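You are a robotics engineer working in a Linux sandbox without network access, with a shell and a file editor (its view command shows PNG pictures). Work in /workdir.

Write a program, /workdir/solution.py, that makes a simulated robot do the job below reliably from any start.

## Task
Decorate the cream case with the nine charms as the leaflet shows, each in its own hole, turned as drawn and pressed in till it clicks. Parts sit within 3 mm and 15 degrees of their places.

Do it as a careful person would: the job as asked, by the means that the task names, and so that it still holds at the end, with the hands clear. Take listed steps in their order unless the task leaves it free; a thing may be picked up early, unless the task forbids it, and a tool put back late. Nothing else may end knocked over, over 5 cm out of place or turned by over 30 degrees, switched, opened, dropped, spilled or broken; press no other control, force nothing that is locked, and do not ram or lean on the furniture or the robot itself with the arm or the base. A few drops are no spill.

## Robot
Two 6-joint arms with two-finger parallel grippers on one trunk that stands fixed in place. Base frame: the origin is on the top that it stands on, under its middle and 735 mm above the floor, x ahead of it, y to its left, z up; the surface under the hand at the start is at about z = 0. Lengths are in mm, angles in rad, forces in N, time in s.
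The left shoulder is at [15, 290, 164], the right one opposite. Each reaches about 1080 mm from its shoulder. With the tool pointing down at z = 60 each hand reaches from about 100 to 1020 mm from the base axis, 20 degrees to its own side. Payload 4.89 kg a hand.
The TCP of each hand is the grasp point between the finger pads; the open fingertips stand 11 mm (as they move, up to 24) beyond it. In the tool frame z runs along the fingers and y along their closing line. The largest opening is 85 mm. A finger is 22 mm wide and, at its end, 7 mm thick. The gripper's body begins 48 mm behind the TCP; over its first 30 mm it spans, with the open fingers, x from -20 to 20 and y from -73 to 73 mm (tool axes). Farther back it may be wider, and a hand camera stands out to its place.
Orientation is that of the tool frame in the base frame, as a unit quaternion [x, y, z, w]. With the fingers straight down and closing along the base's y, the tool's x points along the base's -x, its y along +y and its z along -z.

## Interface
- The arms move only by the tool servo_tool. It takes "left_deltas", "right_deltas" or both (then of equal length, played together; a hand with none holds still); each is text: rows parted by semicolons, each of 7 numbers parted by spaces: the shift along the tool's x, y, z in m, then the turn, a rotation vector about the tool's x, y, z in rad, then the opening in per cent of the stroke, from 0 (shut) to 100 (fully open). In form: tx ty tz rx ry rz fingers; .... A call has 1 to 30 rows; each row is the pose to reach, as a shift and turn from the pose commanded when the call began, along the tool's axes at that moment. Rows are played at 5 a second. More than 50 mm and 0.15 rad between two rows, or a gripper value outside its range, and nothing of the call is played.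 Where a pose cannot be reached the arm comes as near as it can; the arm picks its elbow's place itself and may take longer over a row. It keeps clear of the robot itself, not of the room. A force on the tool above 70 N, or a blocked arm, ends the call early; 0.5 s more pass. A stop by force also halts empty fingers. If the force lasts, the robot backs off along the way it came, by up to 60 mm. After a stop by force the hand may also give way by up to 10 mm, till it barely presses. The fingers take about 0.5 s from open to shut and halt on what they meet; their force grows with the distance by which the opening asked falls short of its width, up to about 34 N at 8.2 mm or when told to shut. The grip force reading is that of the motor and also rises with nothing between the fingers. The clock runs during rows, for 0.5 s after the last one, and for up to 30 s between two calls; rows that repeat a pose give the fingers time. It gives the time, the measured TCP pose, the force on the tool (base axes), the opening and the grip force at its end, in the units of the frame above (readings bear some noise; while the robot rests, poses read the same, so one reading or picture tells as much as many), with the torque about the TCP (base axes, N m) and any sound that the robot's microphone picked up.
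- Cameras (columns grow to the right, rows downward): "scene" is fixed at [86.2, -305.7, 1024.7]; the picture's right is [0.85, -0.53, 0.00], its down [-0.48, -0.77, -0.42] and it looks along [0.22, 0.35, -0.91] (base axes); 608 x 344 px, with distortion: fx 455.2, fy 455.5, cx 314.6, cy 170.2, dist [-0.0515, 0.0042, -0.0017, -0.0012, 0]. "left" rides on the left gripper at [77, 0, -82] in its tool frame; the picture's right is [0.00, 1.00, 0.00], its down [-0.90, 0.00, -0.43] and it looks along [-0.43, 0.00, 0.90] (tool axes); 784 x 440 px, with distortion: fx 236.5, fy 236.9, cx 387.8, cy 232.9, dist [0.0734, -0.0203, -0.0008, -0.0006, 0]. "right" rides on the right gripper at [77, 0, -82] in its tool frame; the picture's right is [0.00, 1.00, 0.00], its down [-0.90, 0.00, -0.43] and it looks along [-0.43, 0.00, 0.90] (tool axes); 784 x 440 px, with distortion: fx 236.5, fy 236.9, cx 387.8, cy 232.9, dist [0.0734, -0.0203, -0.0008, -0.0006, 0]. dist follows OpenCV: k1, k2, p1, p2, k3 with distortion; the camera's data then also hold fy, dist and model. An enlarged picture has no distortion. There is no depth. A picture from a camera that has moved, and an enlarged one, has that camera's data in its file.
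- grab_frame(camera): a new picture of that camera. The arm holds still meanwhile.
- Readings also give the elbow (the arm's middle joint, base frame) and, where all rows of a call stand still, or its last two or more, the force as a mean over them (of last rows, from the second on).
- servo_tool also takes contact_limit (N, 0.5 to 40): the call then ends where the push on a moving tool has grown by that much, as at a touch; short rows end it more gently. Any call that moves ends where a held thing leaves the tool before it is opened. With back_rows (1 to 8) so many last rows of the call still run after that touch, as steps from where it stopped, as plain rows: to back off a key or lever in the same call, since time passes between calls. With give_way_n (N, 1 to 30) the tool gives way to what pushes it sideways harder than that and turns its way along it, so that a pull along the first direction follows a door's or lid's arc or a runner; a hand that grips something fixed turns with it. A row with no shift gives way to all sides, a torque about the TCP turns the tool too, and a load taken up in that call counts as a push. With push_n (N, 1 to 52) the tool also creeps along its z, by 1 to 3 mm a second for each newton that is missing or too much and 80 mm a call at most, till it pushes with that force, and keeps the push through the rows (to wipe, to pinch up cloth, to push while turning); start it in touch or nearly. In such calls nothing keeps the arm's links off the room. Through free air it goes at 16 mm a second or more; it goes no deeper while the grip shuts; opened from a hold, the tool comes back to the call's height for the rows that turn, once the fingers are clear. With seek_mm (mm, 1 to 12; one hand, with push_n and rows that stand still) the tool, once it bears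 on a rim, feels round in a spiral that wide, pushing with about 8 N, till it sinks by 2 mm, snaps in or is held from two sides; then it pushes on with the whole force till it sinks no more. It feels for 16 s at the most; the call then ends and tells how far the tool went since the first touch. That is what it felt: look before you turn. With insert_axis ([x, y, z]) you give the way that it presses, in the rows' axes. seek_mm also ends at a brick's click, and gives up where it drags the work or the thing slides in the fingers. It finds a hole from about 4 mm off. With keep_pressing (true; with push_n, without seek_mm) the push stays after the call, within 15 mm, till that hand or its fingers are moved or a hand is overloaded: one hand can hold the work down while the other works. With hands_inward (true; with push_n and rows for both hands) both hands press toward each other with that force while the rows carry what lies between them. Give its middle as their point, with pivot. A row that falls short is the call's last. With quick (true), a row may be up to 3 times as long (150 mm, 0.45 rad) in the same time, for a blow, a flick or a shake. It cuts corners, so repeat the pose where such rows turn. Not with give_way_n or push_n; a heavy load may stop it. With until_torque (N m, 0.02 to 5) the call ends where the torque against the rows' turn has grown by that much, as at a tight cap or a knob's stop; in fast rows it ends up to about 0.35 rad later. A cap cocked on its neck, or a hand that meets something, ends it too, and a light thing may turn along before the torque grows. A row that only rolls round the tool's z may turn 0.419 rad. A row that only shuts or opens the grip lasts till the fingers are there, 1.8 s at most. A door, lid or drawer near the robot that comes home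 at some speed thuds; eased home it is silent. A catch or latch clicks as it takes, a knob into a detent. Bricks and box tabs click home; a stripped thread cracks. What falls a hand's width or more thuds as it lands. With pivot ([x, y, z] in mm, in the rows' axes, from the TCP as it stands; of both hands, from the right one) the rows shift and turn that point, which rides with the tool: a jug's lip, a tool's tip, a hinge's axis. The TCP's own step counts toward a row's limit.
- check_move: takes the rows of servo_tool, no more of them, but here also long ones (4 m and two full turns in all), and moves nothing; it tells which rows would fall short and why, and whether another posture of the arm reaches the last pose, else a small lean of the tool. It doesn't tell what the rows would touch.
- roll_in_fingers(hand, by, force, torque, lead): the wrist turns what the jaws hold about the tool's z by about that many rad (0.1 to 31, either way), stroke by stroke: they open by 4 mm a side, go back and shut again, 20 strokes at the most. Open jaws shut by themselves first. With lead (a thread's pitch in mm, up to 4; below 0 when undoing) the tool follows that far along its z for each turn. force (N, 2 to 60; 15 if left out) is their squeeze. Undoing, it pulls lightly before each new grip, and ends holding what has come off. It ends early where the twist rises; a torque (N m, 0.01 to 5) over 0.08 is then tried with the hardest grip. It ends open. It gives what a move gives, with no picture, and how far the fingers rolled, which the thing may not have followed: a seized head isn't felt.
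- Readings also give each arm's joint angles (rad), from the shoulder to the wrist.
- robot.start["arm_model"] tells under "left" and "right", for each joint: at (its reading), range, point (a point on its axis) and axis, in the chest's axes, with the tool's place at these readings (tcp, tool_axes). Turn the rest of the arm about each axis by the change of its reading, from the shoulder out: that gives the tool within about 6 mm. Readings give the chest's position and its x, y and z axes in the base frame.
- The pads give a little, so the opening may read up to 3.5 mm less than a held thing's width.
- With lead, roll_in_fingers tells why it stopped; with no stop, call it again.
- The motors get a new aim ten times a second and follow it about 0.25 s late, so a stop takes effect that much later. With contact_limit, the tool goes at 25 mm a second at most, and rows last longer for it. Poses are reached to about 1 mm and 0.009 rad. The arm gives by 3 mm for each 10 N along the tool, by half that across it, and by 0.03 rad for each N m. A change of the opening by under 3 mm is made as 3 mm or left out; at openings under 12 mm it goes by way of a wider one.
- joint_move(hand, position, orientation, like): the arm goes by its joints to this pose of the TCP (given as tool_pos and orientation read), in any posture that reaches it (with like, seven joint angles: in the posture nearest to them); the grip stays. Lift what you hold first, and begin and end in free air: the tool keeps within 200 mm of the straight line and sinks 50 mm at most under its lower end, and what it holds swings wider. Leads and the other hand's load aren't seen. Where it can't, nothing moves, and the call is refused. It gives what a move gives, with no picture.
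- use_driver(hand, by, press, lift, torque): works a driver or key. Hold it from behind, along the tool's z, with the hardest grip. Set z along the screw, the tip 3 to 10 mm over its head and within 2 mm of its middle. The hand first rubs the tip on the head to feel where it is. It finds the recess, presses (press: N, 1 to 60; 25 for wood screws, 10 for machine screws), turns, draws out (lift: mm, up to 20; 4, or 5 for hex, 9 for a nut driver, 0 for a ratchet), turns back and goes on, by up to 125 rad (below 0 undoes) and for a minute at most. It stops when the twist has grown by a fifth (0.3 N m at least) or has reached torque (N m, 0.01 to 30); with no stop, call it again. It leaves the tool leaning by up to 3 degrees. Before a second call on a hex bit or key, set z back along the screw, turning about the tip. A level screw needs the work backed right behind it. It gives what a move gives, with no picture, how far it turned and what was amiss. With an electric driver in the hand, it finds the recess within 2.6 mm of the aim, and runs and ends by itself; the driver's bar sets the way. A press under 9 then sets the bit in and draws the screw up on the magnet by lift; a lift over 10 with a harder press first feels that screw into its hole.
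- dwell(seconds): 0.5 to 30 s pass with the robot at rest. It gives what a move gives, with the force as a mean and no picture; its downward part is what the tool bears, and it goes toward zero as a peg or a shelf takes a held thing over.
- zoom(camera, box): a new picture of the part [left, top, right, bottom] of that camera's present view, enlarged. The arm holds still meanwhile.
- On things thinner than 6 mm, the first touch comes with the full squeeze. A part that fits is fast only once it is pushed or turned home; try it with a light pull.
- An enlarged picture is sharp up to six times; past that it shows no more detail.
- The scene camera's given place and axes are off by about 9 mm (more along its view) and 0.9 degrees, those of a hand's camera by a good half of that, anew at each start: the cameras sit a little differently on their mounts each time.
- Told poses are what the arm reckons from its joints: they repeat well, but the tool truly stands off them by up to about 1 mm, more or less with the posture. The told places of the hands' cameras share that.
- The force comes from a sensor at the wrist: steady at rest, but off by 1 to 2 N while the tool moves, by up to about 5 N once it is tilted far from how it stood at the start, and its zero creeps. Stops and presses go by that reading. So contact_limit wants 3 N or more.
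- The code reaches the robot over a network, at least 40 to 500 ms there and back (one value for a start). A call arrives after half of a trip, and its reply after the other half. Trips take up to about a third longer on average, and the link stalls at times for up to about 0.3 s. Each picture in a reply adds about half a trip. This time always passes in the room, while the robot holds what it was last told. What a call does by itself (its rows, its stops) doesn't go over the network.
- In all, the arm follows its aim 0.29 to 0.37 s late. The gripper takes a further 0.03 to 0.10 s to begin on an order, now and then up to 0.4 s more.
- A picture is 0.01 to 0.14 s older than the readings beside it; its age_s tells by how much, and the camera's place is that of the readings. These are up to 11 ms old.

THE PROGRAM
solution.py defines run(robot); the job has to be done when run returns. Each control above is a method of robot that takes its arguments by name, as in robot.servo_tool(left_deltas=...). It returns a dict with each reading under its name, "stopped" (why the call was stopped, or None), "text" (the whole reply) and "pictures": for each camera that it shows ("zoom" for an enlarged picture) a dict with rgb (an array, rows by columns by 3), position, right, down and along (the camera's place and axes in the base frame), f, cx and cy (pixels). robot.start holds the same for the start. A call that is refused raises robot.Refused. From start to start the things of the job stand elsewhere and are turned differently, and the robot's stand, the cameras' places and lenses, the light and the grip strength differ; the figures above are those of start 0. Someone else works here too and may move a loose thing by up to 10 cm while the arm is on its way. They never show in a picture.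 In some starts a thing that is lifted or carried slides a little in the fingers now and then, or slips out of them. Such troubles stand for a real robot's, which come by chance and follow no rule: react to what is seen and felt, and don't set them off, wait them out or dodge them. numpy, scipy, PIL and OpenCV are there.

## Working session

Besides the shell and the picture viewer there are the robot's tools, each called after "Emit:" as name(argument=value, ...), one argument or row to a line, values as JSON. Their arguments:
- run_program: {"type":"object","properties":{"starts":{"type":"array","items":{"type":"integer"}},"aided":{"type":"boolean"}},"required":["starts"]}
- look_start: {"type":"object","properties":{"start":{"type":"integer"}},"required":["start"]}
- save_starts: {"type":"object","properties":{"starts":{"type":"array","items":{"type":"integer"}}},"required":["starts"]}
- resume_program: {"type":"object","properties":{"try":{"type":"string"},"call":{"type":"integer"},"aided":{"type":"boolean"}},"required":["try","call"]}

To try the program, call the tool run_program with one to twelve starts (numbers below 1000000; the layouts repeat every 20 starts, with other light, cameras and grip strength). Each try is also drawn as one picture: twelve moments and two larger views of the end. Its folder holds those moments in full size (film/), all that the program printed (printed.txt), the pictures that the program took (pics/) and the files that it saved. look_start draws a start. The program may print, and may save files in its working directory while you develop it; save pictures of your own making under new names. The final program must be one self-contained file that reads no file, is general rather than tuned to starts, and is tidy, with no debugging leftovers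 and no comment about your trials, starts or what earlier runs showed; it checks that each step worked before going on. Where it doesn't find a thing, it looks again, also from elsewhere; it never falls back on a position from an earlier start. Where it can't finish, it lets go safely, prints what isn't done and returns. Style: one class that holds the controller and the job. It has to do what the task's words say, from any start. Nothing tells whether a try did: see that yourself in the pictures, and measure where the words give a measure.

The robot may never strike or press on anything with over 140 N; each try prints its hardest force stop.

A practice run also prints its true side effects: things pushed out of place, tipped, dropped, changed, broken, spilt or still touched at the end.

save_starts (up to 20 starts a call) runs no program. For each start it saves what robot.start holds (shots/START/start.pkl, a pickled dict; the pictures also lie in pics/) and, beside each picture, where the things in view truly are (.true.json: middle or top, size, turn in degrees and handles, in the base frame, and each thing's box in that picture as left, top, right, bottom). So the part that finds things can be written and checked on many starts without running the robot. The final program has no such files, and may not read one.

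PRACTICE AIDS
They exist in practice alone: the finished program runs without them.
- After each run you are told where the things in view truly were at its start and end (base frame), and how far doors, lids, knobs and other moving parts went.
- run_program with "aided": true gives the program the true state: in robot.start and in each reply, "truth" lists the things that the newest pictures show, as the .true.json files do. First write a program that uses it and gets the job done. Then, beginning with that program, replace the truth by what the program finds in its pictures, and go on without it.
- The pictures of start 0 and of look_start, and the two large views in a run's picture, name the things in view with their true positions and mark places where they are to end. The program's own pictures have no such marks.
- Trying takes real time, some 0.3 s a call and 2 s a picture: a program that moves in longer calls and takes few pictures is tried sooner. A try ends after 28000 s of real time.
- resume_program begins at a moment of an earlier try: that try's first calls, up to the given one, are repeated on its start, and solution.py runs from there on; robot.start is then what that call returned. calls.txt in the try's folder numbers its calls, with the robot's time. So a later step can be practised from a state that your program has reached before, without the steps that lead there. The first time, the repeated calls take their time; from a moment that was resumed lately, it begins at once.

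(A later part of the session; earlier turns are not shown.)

```bash
cd /workdir; cat src/p0_head.py src/p6_job.py
```

```text
"""Decorate the cream case with nine charms as the leaflet shows.

The hand cameras are calibrated on the holes of the case. Each charm's full pose is fitted to
close pictures, a grasp is planned against a model of the bench, and a charm that does not lie
face up is turned over on a wooden stand before it is pressed into its hole.

Lengths are in mm. Poses are 4 x 4 matrices. A charm's frame has its origin where the peg meets
the head, z towards the face and y towards the top of its drawing.
"""
from itertools import islice
from types import SimpleNamespace

import cv2
import numpy as np
from numpy.lib.stride_tricks import sliding_window_view
from scipy import sparse
from scipy.linalg import block_diag
from scipy.optimize import least_squares, linear_sum_assignment
from scipy.spatial import ConvexHull, cKDTree
from scipy.spatial.transform import Rotation

# The kit, in the board's frame: origin under the middle of the case, x towards its window.
CASE_TOP, STAND_TOP = 32.0, 18.0
BLOCKS = np.array([  # middle x, middle y, half length, half width, top
    [0, 0, 135, 260, 6], [5, 157.5, 100, 52.5, STAND_TOP], [5, -157.5, 100, 52.5, STAND_TOP],
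    [0, 0, 95, 65, 14], [0, 0, 74.5, 43, CASE_TOP]], float)
CASE_HOLES = np.array([[x, y, CASE_TOP] for x, y in [
    (33, 22), (33, -22), (14, 0), (-5, 22), (-5, -22), (-24, 0), (-43, 22), (-43, -22), (-60, 0)]])
STAND_SPOTS = np.array([[x, y * side, STAND_TOP] for side in (1, -1) for x, y in [
    (5, 165), (45, 150), (-35, 150), (78, 168), (-68, 168)]])
WALL_AHEAD, WALL_RIGHT = 440.0, 590.0
CASE_HOLE_RADIUS = 2.95
HEAD, PEG, PEG_RADIUS, PEG_TIP_RADIUS, PEG_CHAMFER = 8.0, 4.0, 2.8, 1.7, 1.1
MIDDLE = np.array([0, 0, HEAD / 2])
FLIP = np.array([[-1, 0, 0, 0], [0, 1, 0, 0], [0, 0, -1, HEAD], [0, 0, 0, 1]])
CLOSE_SCALE, CLOSE_HALF = 8, 176
COLOURS = {'heart': (150, 32, 34), 'star': (200, 162, 27), 'flower': (180, 90, 124), 'clover': (44, 128, 60),
           'raindrop': (34, 69, 158), 'diamond': (112, 60, 155), 'arrow': (40, 40, 40), 'sun': (210, 108, 38),
           'hexagon': (34, 138, 136)}
SYMMETRY = {'heart': 1, 'star': 5, 'flower': 6, 'clover': 4, 'raindrop': 1, 'diamond': 2, 'arrow': 1,
            'sun': 12, 'hexagon': 6}
PEG_OFFSET = {'heart': -1.7, 'raindrop': 0.3}  # along y, from the head's centre of area

# The leaflet: half width, height, depth, lean; its lower drawings (left, up, width, height, shade).
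LEAFLET_HALF, LEAFLET_TOP, LEAFLET_DEPTH, LEAFLET_LEAN = 210.0, 265.0, 200.0, np.radians(30)
LEAFLET_DRAWINGS = [(135, 64, 59, 92, 0.25), (0, 76.5, 74, 115, 0.7), (-134.5, 70, 59, 103, 1.0)]
LEAFLET_SCALE = 0.69  # of the last drawing, the view from above

# The robot's own post, as boxes in the base frame: middle and half size.
POST = np.array([[[0, 0, 22], [44, 44, 22]], [[0, 0, 75], [34, 34, 30]], [[15, 0, 132], [56, 26, 30]],
                 [[-20, 0, 300], [42, 22, 150]]], float)
SHOULDER = np.array([15.0, 290.0, 164.0])
ARM_FOOT = (60.0, 420.0, 115.0)  # x, y to either side and radius of what the arms hide of the table

# The hand, in the tool frame.
PAD_HALF, PAD_THICK, PAD_LENGTH, TIP = 11.0, 7.2, 37.0, 23.8
STROKE, BODY_MARGIN = 85.0, 2.0
MOUNT = np.array([[0, -0.9029, -0.4298, 77], [1, 0, 0, 0], [0, -0.4298, 0.9029, -82], [0, 0, 0, 1]])
SIDES = {'left': 1, 'right': -1}
TRAVEL_HEIGHT, TRAVEL_OPENING = 52.0, 26.0
RELEASE_GAP, LAY_GAP, APPROACH, HOVER = 1.9, 3.2, 20.0, 16.0
GIVE = 0.37  # mm that the arm yields to each newton along the tool
PICK_ROOM = [(2.4, 0.8), (1.5, 0.5), (1.0, -0.2)]  # gap to each pad, and least clearance round the fingers
FIRMNESS = np.diag([0.5, 0.5, 0.5, 50, 50, 3])  # how a fit keeps to the expected place, tilt and turn
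CALIBRATION_VIEWS = [  # yaw, pitch, and the tool's place from the case: ahead, aside, above
    (0, 0.45, 60, 0, 110), (0, 0, 30, 90, 50), (0, -0.5, -30, 0, 50), (0, 0, 30, -90, 50), (0.9, 0.1, 30, 50, 60),
    (-0.8, 0.5, 100, -40, 60), (-1.6, 0, 60, 60, 50), (-1.6, -0.4, 0, -60, 50), (-2.4, 0, 20, 0, 60)]
MOST_TRIES = 18
PARKING_PLACES = [(320, 400, 270), (270, 380, 330), (380, 360, 330)]
SURVEY_PLACES = [(130, 90), (110, 250), (-10, 230), (10, 60)]
UP = np.array([0.0, 0.0, 1.0])


class Trouble(Exception):
    """A step did not work."""


def unit(v):
    return v / np.maximum(np.linalg.norm(v, axis=-1, keepdims=True), 1e-9)


def frame(R=np.eye(3), p=(0, 0, 0)):
    R, p = np.asarray(R, float), np.asarray(p, float)
    T = np.zeros(np.broadcast_shapes(R.shape[:-2], p.shape[:-1]) + (4, 4))
    T[..., :3, :3], T[..., :3, 3], T[..., 3, 3] = R, p, 1
    return T


def turn(vector):
    """Rotation matrices from rotation vectors of any batch shape."""
    vector = np.array(vector, float)
    return Rotation.from_rotvec(vector.reshape(-1, 3)).as_matrix().reshape(vector.shape + (3,))


def spin(angle):
    return turn(np.multiply.outer(angle, UP))


def rotation_vector(R):
    return Rotation.from_matrix(R.reshape(-1, 3, 3)).as_rotvec().reshape(R.shape[:-1])


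def angle_between(A, B):
    trace = np.einsum('...ij,...ij->...', A[..., :3, :3], B[..., :3, :3])
    return np.arccos(np.clip((trace - 1) / 2, -1, 1))


def inverse(T):
    R = np.swapaxes(T[..., :3, :3], -1, -2)
    return frame(R, -np.einsum('...ij,...j->...i', R, T[..., :3, 3]))


def carry(T, points):
    """A point or rows of points as seen from outside the frame or frames T."""
    points = np.asarray(points, float)
    if points.ndim == 1:
        return T[..., :3, :3] @ points + T[..., :3, 3]
    return points @ np.swapaxes(T[..., :3, :3], -1, -2) + T[..., None, :3, 3]


def shifted(T, offset):
    return frame(T[..., :3, :3], T[..., :3, 3] + offset)


def pointing_down(yaw=0.0, pitch=0.0):
    """Tool axes with the fingers down; a positive pitch turns the camera's view downward."""
    return spin(yaw) @ np.diag([-1.0, 1.0, -1.0]) @ turn(np.multiply.outer(pitch, [0, 1.0, 0]))


def lay_down_axes():
    """Tool axes for laying a charm down: leaning along the pads, or across them."""
    pitch, roll = np.radians(np.vstack([grid(np.arange(-60, 41, 10), [0]), grid([-20, 0, 20], [-48, -40, 40, 48])])).T
    return pointing_down(0 * pitch, pitch) @ turn(roll[:, None] * [1, 0, 0])


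def grid(*axes):
    return np.stack(np.meshgrid(*axes, indexing='ij'), -1).reshape(-1, len(axes)).astype(float)


def box_distance(points, middle, half):
    d = np.abs(points - middle) - half
    return np.linalg.norm(np.maximum(d, 0), axis=-1) + np.minimum(d.max(-1), 0)


def box_hides(eye, points, middle, half):
    """Whether a box lies on the line from the eye to each point."""
    way = points - eye
    way = np.where(np.abs(way) < 1e-9, 1e-9, way)
    a, b = (middle - half - eye) / way, (middle + half - eye) / way
    enter, leave = np.minimum(a, b).max(-1), np.maximum(a, b).min(-1)
    return (enter < leave) & (enter < 1) & (leave > 0)


def pad_points(opening, step):
    """Points on the edges of both finger pads near their tips."""
    across = np.linspace(-PAD_HALF, PAD_HALF, int(np.ceil(2 * PAD_HALF / step)) + 1)
    back = TIP - np.arange(step, 24, step)
    one = np.vstack([grid(across, [0, PAD_THICK], [TIP]),
                     grid([-PAD_HALF, PAD_HALF], [PAD_THICK / 2], [TIP]),
                     grid([-PAD_HALF, PAD_HALF], [0, PAD_THICK], back)]) + [0, opening / 2, 0]
    return np.vstack([one, one * [1, -1, 1]])


def body_points(opening):
    """Points on the gripper behind its pads, with the camera."""
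    y = opening / 2
    one = np.vstack([
        grid([-7.5, 0, 7.5], [y + 13.5], [17.5, 8]), grid([-14, 14], [y, y + 15], [-12]),
        grid([-14, 14], [y + 29], [-18]), grid([-20, 20], [y, 55], [-42]),
        grid([-20, 20], [0, 72], [-66]), grid([-28, 28], [30], [-98, -150]),
        grid([-57], [19], [-80, -120]), grid([-40, 40], [0], [-98, -150]),
        grid([0], [44], [-90, -150]), [[66, 18, -82], [88, 18, -74], [104, 18, -104]]])
    return np.vstack([one, one * [1, -1, 1]])


def lowest_reach(axes, openings):
    """The height of the hand's lowest point above the TCP with these axes, for each opening."""
    shut, wider = [np.r_[pad_points(opening, 22) @ axes[2], body_points(opening) @ axes[2] - BODY_MARGIN]
                   for opening in (0, 1)]
    return (shut + np.multiply.outer(openings, wider - shut)).min(-1)


def project(view, points):
    x, y, z = np.moveaxis((points - view.pose[:3, 3]) @ view.pose[:3, :3], -1, 0)
    z = np.maximum(z, 1e-3)
    x, y = np.clip(x / z, -2.05, 2.05), np.clip(y / z, -1.3, 1.3)
    if view.dist is not None:
        k1, k2, p1, p2, k3 = view.dist
        r2 = x * x + y * y
        k = 1 + r2 * (k1 + r2 * (k2 + r2 * k3))
        x, y = (x * k + 2 * p1 * x * y + p2 * (r2 + 2 * x * x),
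                y * k + 2 * p2 * x * y + p1 * (r2 + 2 * y * y))
    return np.stack([view.fx * x + view.cx, view.fy * y + view.cy], -1)


def sample(image, pixels):
    """Bilinear samples at an array (rows, columns, 2) of pixel places."""
    return cv2.remap(image, pixels.astype(np.float32), None, cv2.INTER_LINEAR,
                     borderMode=cv2.BORDER_REPLICATE)


def in_picture(view, pixels, margin=1):
    size = np.array(view.rgb.shape[1::-1])
    return ((pixels >= margin) & (pixels <= size - 1 - margin)).all(-1)


def rectify(view, plane, half_x, half_y, step):
    """The picture laid onto a plane: image, points and where the picture covers them."""
    xs, ys = np.arange(-half_x, half_x + step / 2, step), np.arange(-half_y, half_y + step / 2, step)
    points = carry(plane, grid(xs, ys, [0])).reshape(len(xs), len(ys), 3)
    pixels = project(view, points)
    return sample(view.rgb, pixels), points, in_picture(view, pixels)


def opponent(rgb):
    """Logarithmic brightness and two colour differences."""
    r, g, b = np.moveaxis(np.log(rgb + 12), -1, 0)
    return np.stack([(r + g + b) / 3, r - g, (r + g) / 2 - b], -1).astype(np.float32)


def slopes(image, blur):
    image = cv2.GaussianBlur(image, (0, 0), blur)
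    return cv2.Sobel(image, cv2.CV_32F, 1, 0) / 8, cv2.Sobel(image, cv2.CV_32F, 0, 1) / 8

    # ---------------------------------------------------------------- handling

    @staticmethod
    def holds(hand):
        return hand.asked == 0 and hand.opening > 5

    def set_opening(self, hand, opening):
        """Small changes of the opening are not exact, so go by way of a wider one."""
        if abs(hand.opening - opening) < 4:
            self.grip(hand, opening + 9)
        self.grip(hand, opening)

    def lift(self, hand, height):
        return self.play(hand, self.line(hand.commanded, [shifted(hand.commanded, height * UP)], 10))

    def approach(self, charm):
        """Bring a hand over a charm for the best grasp that leads on: gives the hand and its plan."""
        for gap, least in PICK_ROOM:
            for hand in self.hands_for(charm.spots[0]):
                grasps = self.pickings(hand, charm, gap, least)
                for grasp, target, final in islice(self.placings(hand, charm, grasps, 0.8), 10):
                    self.park(self.other(hand))
                    tool = hand.board @ charm.pose @ grasp.tool
                    above, over = tool @ frame(p=-APPROACH * UP), shifted(target, HOVER * UP)
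                    onward = next(self.routes(hand, shifted(tool, APPROACH * UP), over, grasp.width), None)
                    if (onward is not None and self.travel(hand, above, TRAVEL_OPENING)
                            and self.in_reach(hand, np.array([tool, *onward, target]), grasp.width)):
                        return hand, SimpleNamespace(grasp=grasp, gap=gap, target=target, final=final)
        raise Trouble('no grasp of it is in reach')

    def take(self, hand, charm, grasp, gap):
        """Grip a charm from above it and lift it; gives its pose in the tool frame."""
        self.set_opening(hand, grasp.width + 2 * gap)
        expected = hand.board @ charm.pose
        seen, charm.pose = self.glance(hand, charm, expected), None
        if seen is None or np.abs(carry(seen - expected, MIDDLE)).max() > 2.5 or angle_between(seen, expected) > 0.25:
            raise Trouble('it has moved')
        pose = shifted(expected, carry(seen - expected, MIDDLE))
        tool = pose @ grasp.tool
        self.slide(hand, tool @ frame(p=-13 * UP))
        if not self.slide(hand, tool, 4, contact_limit=5):
            short = np.linalg.norm((hand.measured - tool)[:3, 3])
            self.slide(hand, hand.commanded @ frame(p=-(0.6 if short < 1.5 else APPROACH) * UP))
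            if short >= 1.5:
                raise Trouble('the fingers met something on their way to it')
        inside = inverse(hand.measured) @ pose
        self.grip(hand, grasp.width - 1.5)
        self.grip(hand, 0)
        if abs(hand.opening - grasp.width) > 3:
            self.release(hand, grasp.width + 2 * gap)
            raise Trouble('the fingers did not close on it as they should')
        self.lift(hand, APPROACH)
        across = carry(inside, charm.shape.points)[:, 1]
        return shifted(inside, [0, -(across.max() + across.min()) / 2, 0])

    def look_in_hand(self, hand, charm, inside):
        """The held charm's pose in the tool frame as a picture shows it now."""
        if not self.holds(hand):
            raise Trouble('it slipped out of the fingers')
        pose = self.glance(hand, charm, hand.measured @ inside)
        if pose is None:
            raise Trouble('it is not to be seen between the fingers')
        return inverse(hand.measured) @ pose

    def carry_to(self, hand, pose):
        """Take a held charm to a tool pose; tells whether there was a way."""
        move = self.slide if self.is_near(hand, pose) else self.travel
        arrived = self.holds(hand) and move(hand, pose)
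        if not self.holds(hand):
            raise Trouble('it slipped out of the fingers')
        return arrived

    @staticmethod
    def is_near(hand, pose):
        return np.linalg.norm((pose - hand.measured)[:3, 3]) < 12 and angle_between(pose, hand.measured) < 0.35

    def unload(self, hand):
        self.slide(hand, shifted(hand.commanded, ((hand.measured - hand.commanded)[2, 3] + 0.2) * UP), pressing=True)

    def insert(self, hand, charm, tool):
        """Lower the held charm's peg into its hole, feeling for it if need be; tells whether it is in."""
        self.slide(hand, shifted(tool, (PEG + 2.5) * UP), 5, contact_limit=6)
        self.slide(hand, shifted(tool, -UP), 1.5, pressing=True, contact_limit=8)
        height = (hand.measured - tool)[2, 3]
        entered = height < PEG / 2
        if not entered and height < PEG + 3:
            self.play(hand, [hand.commanded] * 2, pressing=True, push_n=9, seek_mm=3.5,
                      insert_axis=(-tool[2, :3]).tolist())
            hand.commanded = hand.measured
            entered = 'it sank' in self.reply['text']
        charm.clicked = 'snap' in self.heard
        self.unload(hand)
        return entered or charm.clicked

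    def release(self, hand, opening):
        self.grip(hand, opening)
        self.slide(hand, hand.commanded @ frame(p=-APPROACH * UP), 7)

    def lay_down(self, hand, charm, tool):
        if self.slide(hand, shifted(tool, 4 * UP), 6, contact_limit=4):
            self.slide(hand, tool, 1.5, contact_limit=3)
        spots = carry(hand.board, STAND_SPOTS)
        charm.spots = [STAND_SPOTS[np.linalg.norm(spots - carry(tool, TIP * UP), axis=1).argmin()] + 7 * UP]
        charm.layings += 1
        self.release(hand, hand.opening + 2 * LAY_GAP)

    def put_in(self, hand, charm, inside):
        """Set a held charm into its hole, or lay it on a stand if it is not held well for that."""
        swivels = np.array([0, 0.05, -0.05, 0.1, -0.1])  # the hole rights a charm that is a little cocked
        for _ in range(5):
            inside = self.look_in_hand(hand, charm, inside)
            holds = frame(turn(swivels[:, None] * [0, 1, 0]) @ inside[:3, :3], inside[:3, 3])
            grasps = grasp_table(inverse(holds), hand.opening, -15 * np.abs(swivels))
            for _, tool, final in self.placings(hand, charm, grasps, -0.5):
                over = shifted(tool, HOVER * UP)
                looked_there = self.is_near(hand, over)
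                if self.carry_to(hand, over):
                    break
            else:
                raise Trouble('there is no way to put it down as it is held')
            if not final:
                return self.lay_down(hand, charm, tool)
            if looked_there:
                if self.insert(hand, charm, tool):
                    self.release(hand, hand.opening + 2 * RELEASE_GAP)
                    return self.inspect(hand, charm)
                self.lift(hand, HOVER - PEG)
        raise Trouble('its peg does not find the hole')

    def move(self, charm):
        """Take a charm to its hole, or to a stand where it will lie better for that."""
        hand, plan = self.approach(charm)
        inside = self.take(hand, charm, plan.grasp, plan.gap)
        if self.holds(hand):
            charm.spots = []
        if not self.carry_to(hand, shifted(plan.target, HOVER * UP)):
            raise Trouble('there is no way to carry it')
        if plan.final:
            self.put_in(hand, charm, inside)
        else:
            self.lay_down(hand, charm, plan.target)

    def put_aside(self, hand, charm):
        """Lay a held charm on a stand by touch alone, however it sits in the fingers."""
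        self.lift(hand, APPROACH)
        for spot in sorted(self.free_spots(hand, charm), key=lambda p: -hand.sign * p[1]):
            tool = frame(pointing_down(), spot + (TIP + 1) * UP)
            if self.holds(hand) and self.travel(hand, shifted(tool, 24 * UP)):
                self.lay_down(hand, charm, tool)

    def press(self, charm):
        """Press on the face of a charm that stands in its hole with the shut fingers, until it clicks."""
        for hand in sorted(self.hands.values(), key=lambda each: each.parked):
            self.park(self.other(hand))
            face = carry(self.seats(hand, charm)[0], HEAD * UP)
            yaw = np.arctan2(-hand.commanded[0, 1], hand.commanded[1, 1])
            for tool in frame(pointing_down(np.array([yaw, 0, -hand.sign]), np.zeros(3)), face + TIP * UP):
                if self.travel(hand, shifted(tool, HOVER * UP)):
                    self.grip(hand, 0)
                    self.slide(hand, tool, 3, contact_limit=5)
                    if (hand.measured - tool)[2, 3] < PEG - 1:
                        for force in (20, 32):
                            if not charm.clicked:
                                self.slide(hand, shifted(tool, -force * GIVE * UP), 2, pressing=True)
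                                charm.clicked = 'snap' in self.heard or force > 30
                    self.lift(hand, APPROACH + 12)
                    self.grip(hand, TRAVEL_OPENING)
                    return self.inspect(hand, charm)
        raise Trouble('it cannot be reached to press it')

    def inspect(self, hand, charm):
        """Note a charm's pose from a new picture of its hole."""
        seat = self.seats(hand, charm)[0]
        pose = self.glance(hand, charm, seat)
        charm.pose = None if pose is None else inverse(hand.board) @ pose
        charm.spots = [CASE_HOLES[charm.hole] + MIDDLE]

    @staticmethod
    def misfit(charm):
        """How far from its seat a charm was last seen, and by how much it was turned from it."""
        if charm.pose is None:
            return np.inf, np.inf
        drawn = frame(spin(charm.turn - np.pi / 2), CASE_HOLES[charm.hole])
        error = inverse(drawn) @ nearest_twin(charm.shape, charm.pose, drawn)
        twist = rotation_vector(error[:3, :3]) * [0.6, 0.6, 1]
        return np.linalg.norm(carry(error, MIDDLE) - MIDDLE), np.abs(twist).max()

    def is_seated(self, charm):
        """Whether a charm is in its hole as drawn; stricter before the click, while it can be set anew."""
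        distance, angle = self.misfit(charm)
        return distance < 2.8 and angle < (0.24 if charm.clicked else 0.14)

    # ---------------------------------------------------------------- the job

    def prepare(self):
        left, right = self.hands['left'], self.hands['right']
        self.rise()
        self.park(right)
        self.find_board(left)
        self.find_leaflet(left)
        self.calibrate(left)
        self.find_leaflet(left)
        self.read_leaflet(left)
        self.survey(left)
        self.calibrate(right)
        self.survey(right)
        self.list_spots()

    def attempt(self, charm):
        """Bring a charm one move nearer to sitting in its hole, and note whether it does."""
        try:
            self.locate(charm)
            charm.clicked &= self.misfit(charm)[0] < 6
            if not self.is_seated(charm):
                if charm.clicked:
                    raise Trouble('it is fast in its hole but not turned as drawn')
                self.move(charm)
            if self.is_seated(charm) and not charm.clicked:
                self.press(charm)
            charm.done = charm.clicked and self.is_seated(charm)
        except (Trouble, self.robot.Refused) as trouble:
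            charm.trouble = str(trouble)
            for hand in self.hands.values():
                if self.holds(hand):
                    self.put_aside(hand, charm)
        charm.tries += 1

    def decorate(self):
        """Do the leaflet's steps in their order, a row of three charms in each."""
        order = sorted(self.charms.values(), key=lambda each: (each.hole // 3, -each.hole))
        for step in (order[:3], order[3:6], order[6:]):
            while not all(charm.done for charm in step):
                charm = min((each for each in step if not each.done), key=lambda each: each.tries // 6)
                if charm.tries >= MOST_TRIES:
                    raise Trouble(f'the {charm.kind} charm cannot be put in: {charm.trouble}')
                self.attempt(charm)

    def review(self):
        """Look at the finished case once more; a charm that does not show in its seat is not done."""
        for hand in sorted(self.hands.values(), key=lambda each: each.parked):
            self.park(self.other(hand))
            if self.travel(hand, frame(pointing_down(0, 0.1), carry(hand.board, [40, 0, 85])), STROKE):
                for charm in self.charms.values():
                    self.inspect(hand, charm)
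                    charm.done = self.is_seated(charm)
                return

    def withdraw(self):
        for hand in sorted(self.hands.values(), key=lambda each: each.parked):
            self.park(hand)

    def work(self):
        for stages in ((self.prepare, self.decorate, self.review, self.decorate), (self.withdraw,)):
            try:
                for stage in stages:
                    stage()
            except (Trouble, self.robot.Refused) as trouble:
                print(f'Stopped: {trouble}.')
        missing = [charm.kind for charm in self.charms.values() if not charm.done]
        print(f'Not pressed in: {", ".join(missing)}.' if missing else 'All nine charms are pressed in.')
```

```bash
cd /workdir; python lg.py -a runs/025_start12 | cut -c1-300; cat dev_job.py; cat lg.py
```

```text
== runs/025_start12
90 flower 0: t49 r HOLE w18.1 g2.0 l49 s0 r2.0 => True
128 star 0: t24 l HOLE w17.4 g2.4 l14 s10 r2.6 => True
167 heart 0: t9 r HOLE w16.7 g-0.6 l9 s0 r2.1 => True
206 diamond 0: t91 l st50 w8.0 g3.8 l24 s90 r4.7 => False
234 diamond 1: t91 l st50 w8.0 g3.8 l23 s90 r6.7 => False
259 diamond 2: t93 l st50 w8.0 g3.8 l23 s90 r5.8 => False
284 diamond 3: t89 l st50 w8.0 g3.8 l22 s90 r6.5 => False
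309 diamond 4: t92 l st50 w8.0 g3.8 l22 s90 r6.1 => False
334 diamond 5: t89 nb l st50 w8.0 g3.7 l8 s90 r9.0 => False
368 raindrop 0: t0 r HOLE w14.5 g4.7 l0 s0 r5.0 => True
407 clover 0: t178 l st100 w18.4 g1.1 l59 s120 r1.4 => False
435 clover 1: t87 l st50 w8.0 g4.8 l16 s90 r9.0 => False
461 clover 2: t30 l HOLE w15.6 g3.0 l20 s10 r2.7 => True
498 diamond 6: t89 l st50 w8.0 g3.8 l25 s90 r5.9 => False
524 diamond 7: t90 l st50 w8.0 g3.7 l8 s90 r9.0 => False
549 diamond 8: t91 l st50 w8.0 g3.8 l26 s90 r6.0 => False
574 diamond 9: t92 l st50 w8.0 g3.7 l53 s90 r5.7 => False
599 diamond 10: t40 l HOLE w12.0 g2.2 l40 s0 r2.4 => True
637 hexagon 0: t88 l st50 w17.6 g3.1 l12 s100 r4.4 => False
663 hexagon 1: t31 l HOLE w17.6 g3.1 l31 s0 r4.3 => True
702 sun 0: t180 l st100 w18.0 g2.1 l60 s120 r2.2 => False
728 sun 1: t90 l st50 w8.0 g4.8 l11 s90 r9.0 => False
754 sun 2: t24 l HOLE w17.4 g4.7 l24 s0 r4.4 SEEK => True
793 arrow 0: t2 r HOLE w15.7 g3.9 l20 s20 r4.7 => True
832 review 0: => True
All nine charms are pressed in.
END he0 st0 fl1 cl1 ra1 di1 ar1 su0 he1 done 9 tries 24 cpu 85

import pickle, time, traceback
def _err(shape, pose, t):
    lo, hi = shape.outline.min(0), shape.outline.max(0); best = None
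    for k in range(shape.symmetry):
        Q = pose @ frame(spin(k * 2 * np.pi / shape.symmetry)); c = carry(Q, [*((lo + hi) / 2), 2.0])
        dy = (np.degrees(np.arctan2(Q[1, 0], Q[0, 0])) - t['yaw'] + 180) % 360 - 180
        e = np.linalg.norm(c - t['centre']) + abs(dy) / 20
        if best is None or e < best[0]: best = (e, c - t['centre'], np.degrees(np.arccos(np.clip(Q[2, 2], -1, 1))) - t.get('tilt', 0), dy)
    return f'err {best[1].round(1)} tilt {best[2]:.1f} yaw {best[3]:.1f}'
class Spy:
    def __init__(self, robot): self._r = robot; self.n = 0; self.T = {}; self.t = 0
    def __getattr__(self, k):
        f = getattr(self._r, k)
        if k in ('start', 'Refused'): return f
        def call(**a):
            self.n += 1; r = self.last = f(**a); self.t = r.get('time_s', self.t)
            for t in r.get('truth') or []: self.T[t['name']] = t
            return r
        return call
class Dev(CharmFitter):
    def log(self, *a): print(f'[{self.robot.n} {self.robot.t:.0f}s]', *a)
    def err(self, charm, pose):
        for name, t in self.robot.T.items():
            if name.endswith(charm.kind + ' charm'): return _err(charm.shape, pose, t)
        return ''
    def play(self, hand, rows, *a, **k):
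        ok = super().play(hand, rows, *a, **k); self.snaps = getattr(self, 'snaps', 0) + ('snap' in self.heard)
        if not ok or self.heard not in ('', 'heard: snap'):
            why = self.reply['stopped'] or ' '.join(l for l in self.reply['text'].splitlines() if not l.startswith(('left', 'right', 'chest', 'time')))
            if 'seek_mm' in k: self.log('  SEEK', self.heard[7:], '' if 'it sank' in self.reply['text'] else ' '.join(l for l in self.reply['text'].splitlines() if not l.startswith(('left', 'right', 'chest', 'time')))[:250]); return ok
            self.log('   play', ok, k, 'to go', (np.array(rows)[-1, :3, 3] - hand.measured[:3, 3]).round(1), 'F', hand.force, 'op', hand.opening, self.heard, why.replace('stopped in ', '').replace('the force on the tool changed by as much as was asked', 'CONTACT').split('; the comm')[0][:300])
        return ok
    def in_reach(self, hand, rows, opening):
        ok = super().in_reach(hand, rows, opening)
        if not ok: self.C.append(dict(n=self.robot.n, side=hand.side, start=hand.commanded, rows=rows, other=self.other(hand).commanded, opening=opening, text=self.robot.last['text']))
        return ok
    def examine(self, charm, spot):
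        ok = super().examine(charm, spot); h = self.hands_for(spot)[0]
        self.log(' examine', charm.kind, np.round(spot), ok, *([f'tilt {np.degrees(np.arccos(charm.pose[2,2])):.0f}', self.err(charm, h.board @ charm.pose)] if ok else []))
        return ok
    def survey(self, hand):
        super().survey(hand); self.log(' survey', hand.side, len(hand.views))
    def zoom(self, hand, p, r):
        self.view = super().zoom(hand, p, r); return self.view
    def glance(self, hand, charm, expected):
        pose = super().glance(hand, charm, expected)
        d = dict(vars(self.view)); d['rgb'] = self.view.rgb.round().astype(np.uint8)
        self.G.append(dict(n=self.robot.n, kind=charm.kind, view=d, expected=expected, pose=pose, board=hand.board, holds=self.holds(hand),
                           truth=[t for n, t in self.robot.T.items() if n.endswith(charm.kind + ' charm')]))
        if pose is None: self.log('  glance NONE; expected', self.err(charm, expected))
        else: self.log('  glance', 'held' if self.holds(hand) else 'free', 'shift', ((carry(pose, MIDDLE) - carry(expected, MIDDLE)) @ hand.measured[:3, :3]).round(1), f'turn {np.degrees(angle_between(pose, expected)):.1f}', self.err(charm, pose))
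        return pose
    def approach(self, charm):
        hand, p = super().approach(charm); g = p.grasp; tool = hand.board @ charm.pose @ g.tool
        base = charm.shape.grasps.merit[np.abs(charm.shape.grasps.tool - g.tool).sum((1, 2)).argmin()]
        to = 'HOLE' if p.final else f'st{np.degrees(np.arccos((p.target @ inverse(g.tool))[2, 2].clip(-1, 1))):.0f}'
        self.log(' approach', hand.side, to, f'gap {p.gap} w {g.width:.1f} grip {base:.1f} lean {np.degrees(np.arccos(-tool[2,2])):.0f} slant {np.degrees(np.arccos(-g.tool[2,2].clip(-1, 1))):.0f} room {self.clearance(hand, charm, tool[None], np.array([g.width]), p.gap)[0]:.1f}')
        return hand, p
    def take(self, hand, *a):
        r = super().take(hand, *a); self.log('  took', hand.opening); return r
    def insert(self, hand, charm, tool):
        r = super().insert(hand, charm, tool); self.log('  enter', r, (hand.measured - tool)[:3, 3].round(1), hand.force); return r
    def review(self):
        self.log('ATTEMPT', 'review', 0); super().review(); bad = [c.kind for c in self.charms.values() if not c.done]
        self.log('RESULT', 'review', not bad, *bad)
    def lay_down(self, hand, charm, tool):
        self.log('  lay'); super().lay_down(hand, charm, tool)
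    def press(self, charm):
        self.snaps = 0; a = self.misfit(charm); super().press(charm); b = self.misfit(charm); self.log('  press' if self.snaps else '  NOSNAP', f'{a[0]:.1f} {np.degrees(a[1]):.0f} -> {b[0]:.1f} {np.degrees(b[1]):.0f}')
    def attempt(self, charm):
        charm.trouble = ''; self.log('ATTEMPT', charm.kind, charm.tries); super().attempt(charm)
        self.log('RESULT', charm.kind, charm.done, charm.trouble)
def run(robot):
    import sys; sys.stdout = open('log.txt', 'w', buffering=1); np.set_printoptions(suppress=True)
    c = Dev(Spy(robot)); c.G = []; c.C = []
    try: c.work()
    except Exception: traceback.print_exc(file=sys.stdout)
    finally:
        T = c.robot.T; case = T.get('steel case form') or T.get('cream charm case'); F = []
        for k, ch in c.charms.items():
            t = [t for n, t in T.items() if n.endswith(k + ' charm')]
            if t and case:
                p = 360 / ch.shape.symmetry; F.append(f"{k[:2]}{(t[0]['yaw'] + 90 + p / 2) % p - p / 2:.0f}" + ('' if abs(t[0]['centre'][2] - 34) < 0.4 else f"Z{t[0]['centre'][2]}"))
        c.log('END', *F, 'done', sum(ch.done for ch in c.charms.values()), 'tries', sum(ch.tries for ch in c.charms.values()), 'cpu', round(time.process_time()))
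        pickle.dump(c.C, open('checks.pkl', 'wb')); pickle.dump(c.G, open('glances.pkl', 'wb'))
# compact log view: one line per attempt
import sys,re
def show(folder, all_=False):
    out=[]; cur=None
    for l in open(folder+'/log.txt'):
        l=l.rstrip(); m=re.match(r'\[(\d+) (\d+)s\] +(.*)',l)
        if not m: out.append((True,l)); continue
        n,t,s=m.groups()
        if s.startswith('ATTEMPT'): cur=[f'{n} {s[8:]}:']; odd=False; n0=int(n)
        elif s.startswith('END'): out.append((True,s))
        elif cur is None: 
            if not s.startswith('survey'): out.append((True,n+' '+s[:200]))
        elif s.startswith('RESULT'):
            r=s.split(' ',2)[2].strip(); 
            if int(n)-n0>110: odd=True; cur.append(f'CALLS {int(n)-n0}')
            out.append((odd or (r not in('True','False')) or (r=='False' and 'HOLE' in ' '.join(cur)),' '.join(cur)+' => '+r)); cur=None
        elif s.startswith('examine'):
            if 'True' in s: cur.append(re.search(r'tilt \d+',s).group().replace('tilt ','t') if s.split()[1]==cur[0].split()[1] else 'nb')
            else: cur.append('NOTFOUND'); odd=True
        elif s.startswith('survey'): cur.append('S')
        elif s.startswith('approach'):
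            w=s.split(); cur.append(f'{w[1][0]} {w[2]} w{w[6]} g{w[8]} l{w[10]} s{w[12]} r{w[14]}'+('' if w[4]=='2.4' else ' gap'+w[4]))
            if w[4]!='2.4': odd=True
        elif s.startswith('glance NONE'): cur.append('GNONE'); odd=True
        elif s.startswith('glance held'):
            sh=[float(x) for x in re.search(r'shift \[(.*?)\]',s).group(1).split()]; tn=float(re.search(r'turn ([\d.]+)',s).group(1)); d=sum(x*x for x in sh)**.5
            if d>1.5 or tn>10: cur.append(f'SLID({d:.1f},{tn:.0f})'); odd=True
        elif s.startswith('enter False'): cur.append('MISS'); odd=True
        elif s.startswith('push False'): cur.append('NOCLICK'); odd=True
        elif s.startswith('lay'):
            if 'HOLE' in ' '.join(cur): cur.append('LAY'); odd=True
        elif s.startswith('play'):
            if 'held thing left' in s and float(re.search(r'op ([\d.]+)',s).group(1))>5: continue
            if 'CONTACT' in s and ("limit': 8" in s or "limit': 3" in s or ("limit': 5" in s and 'op 0.0' in s)): continue
            cur.append('['+n+' '+re.sub(r' +',' ',s[5:])[:170]+']'); odd=True
        elif s[:3].isupper(): cur.append(s[:280]); odd=odd or s.strip()!='SEEK'
    print('==',folder); 
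    for o,s in out:
        if o or all_: print(s)
a=[x for x in sys.argv[1:] if x!='-a']
for f in a: show(f,'-a' in sys.argv)
```

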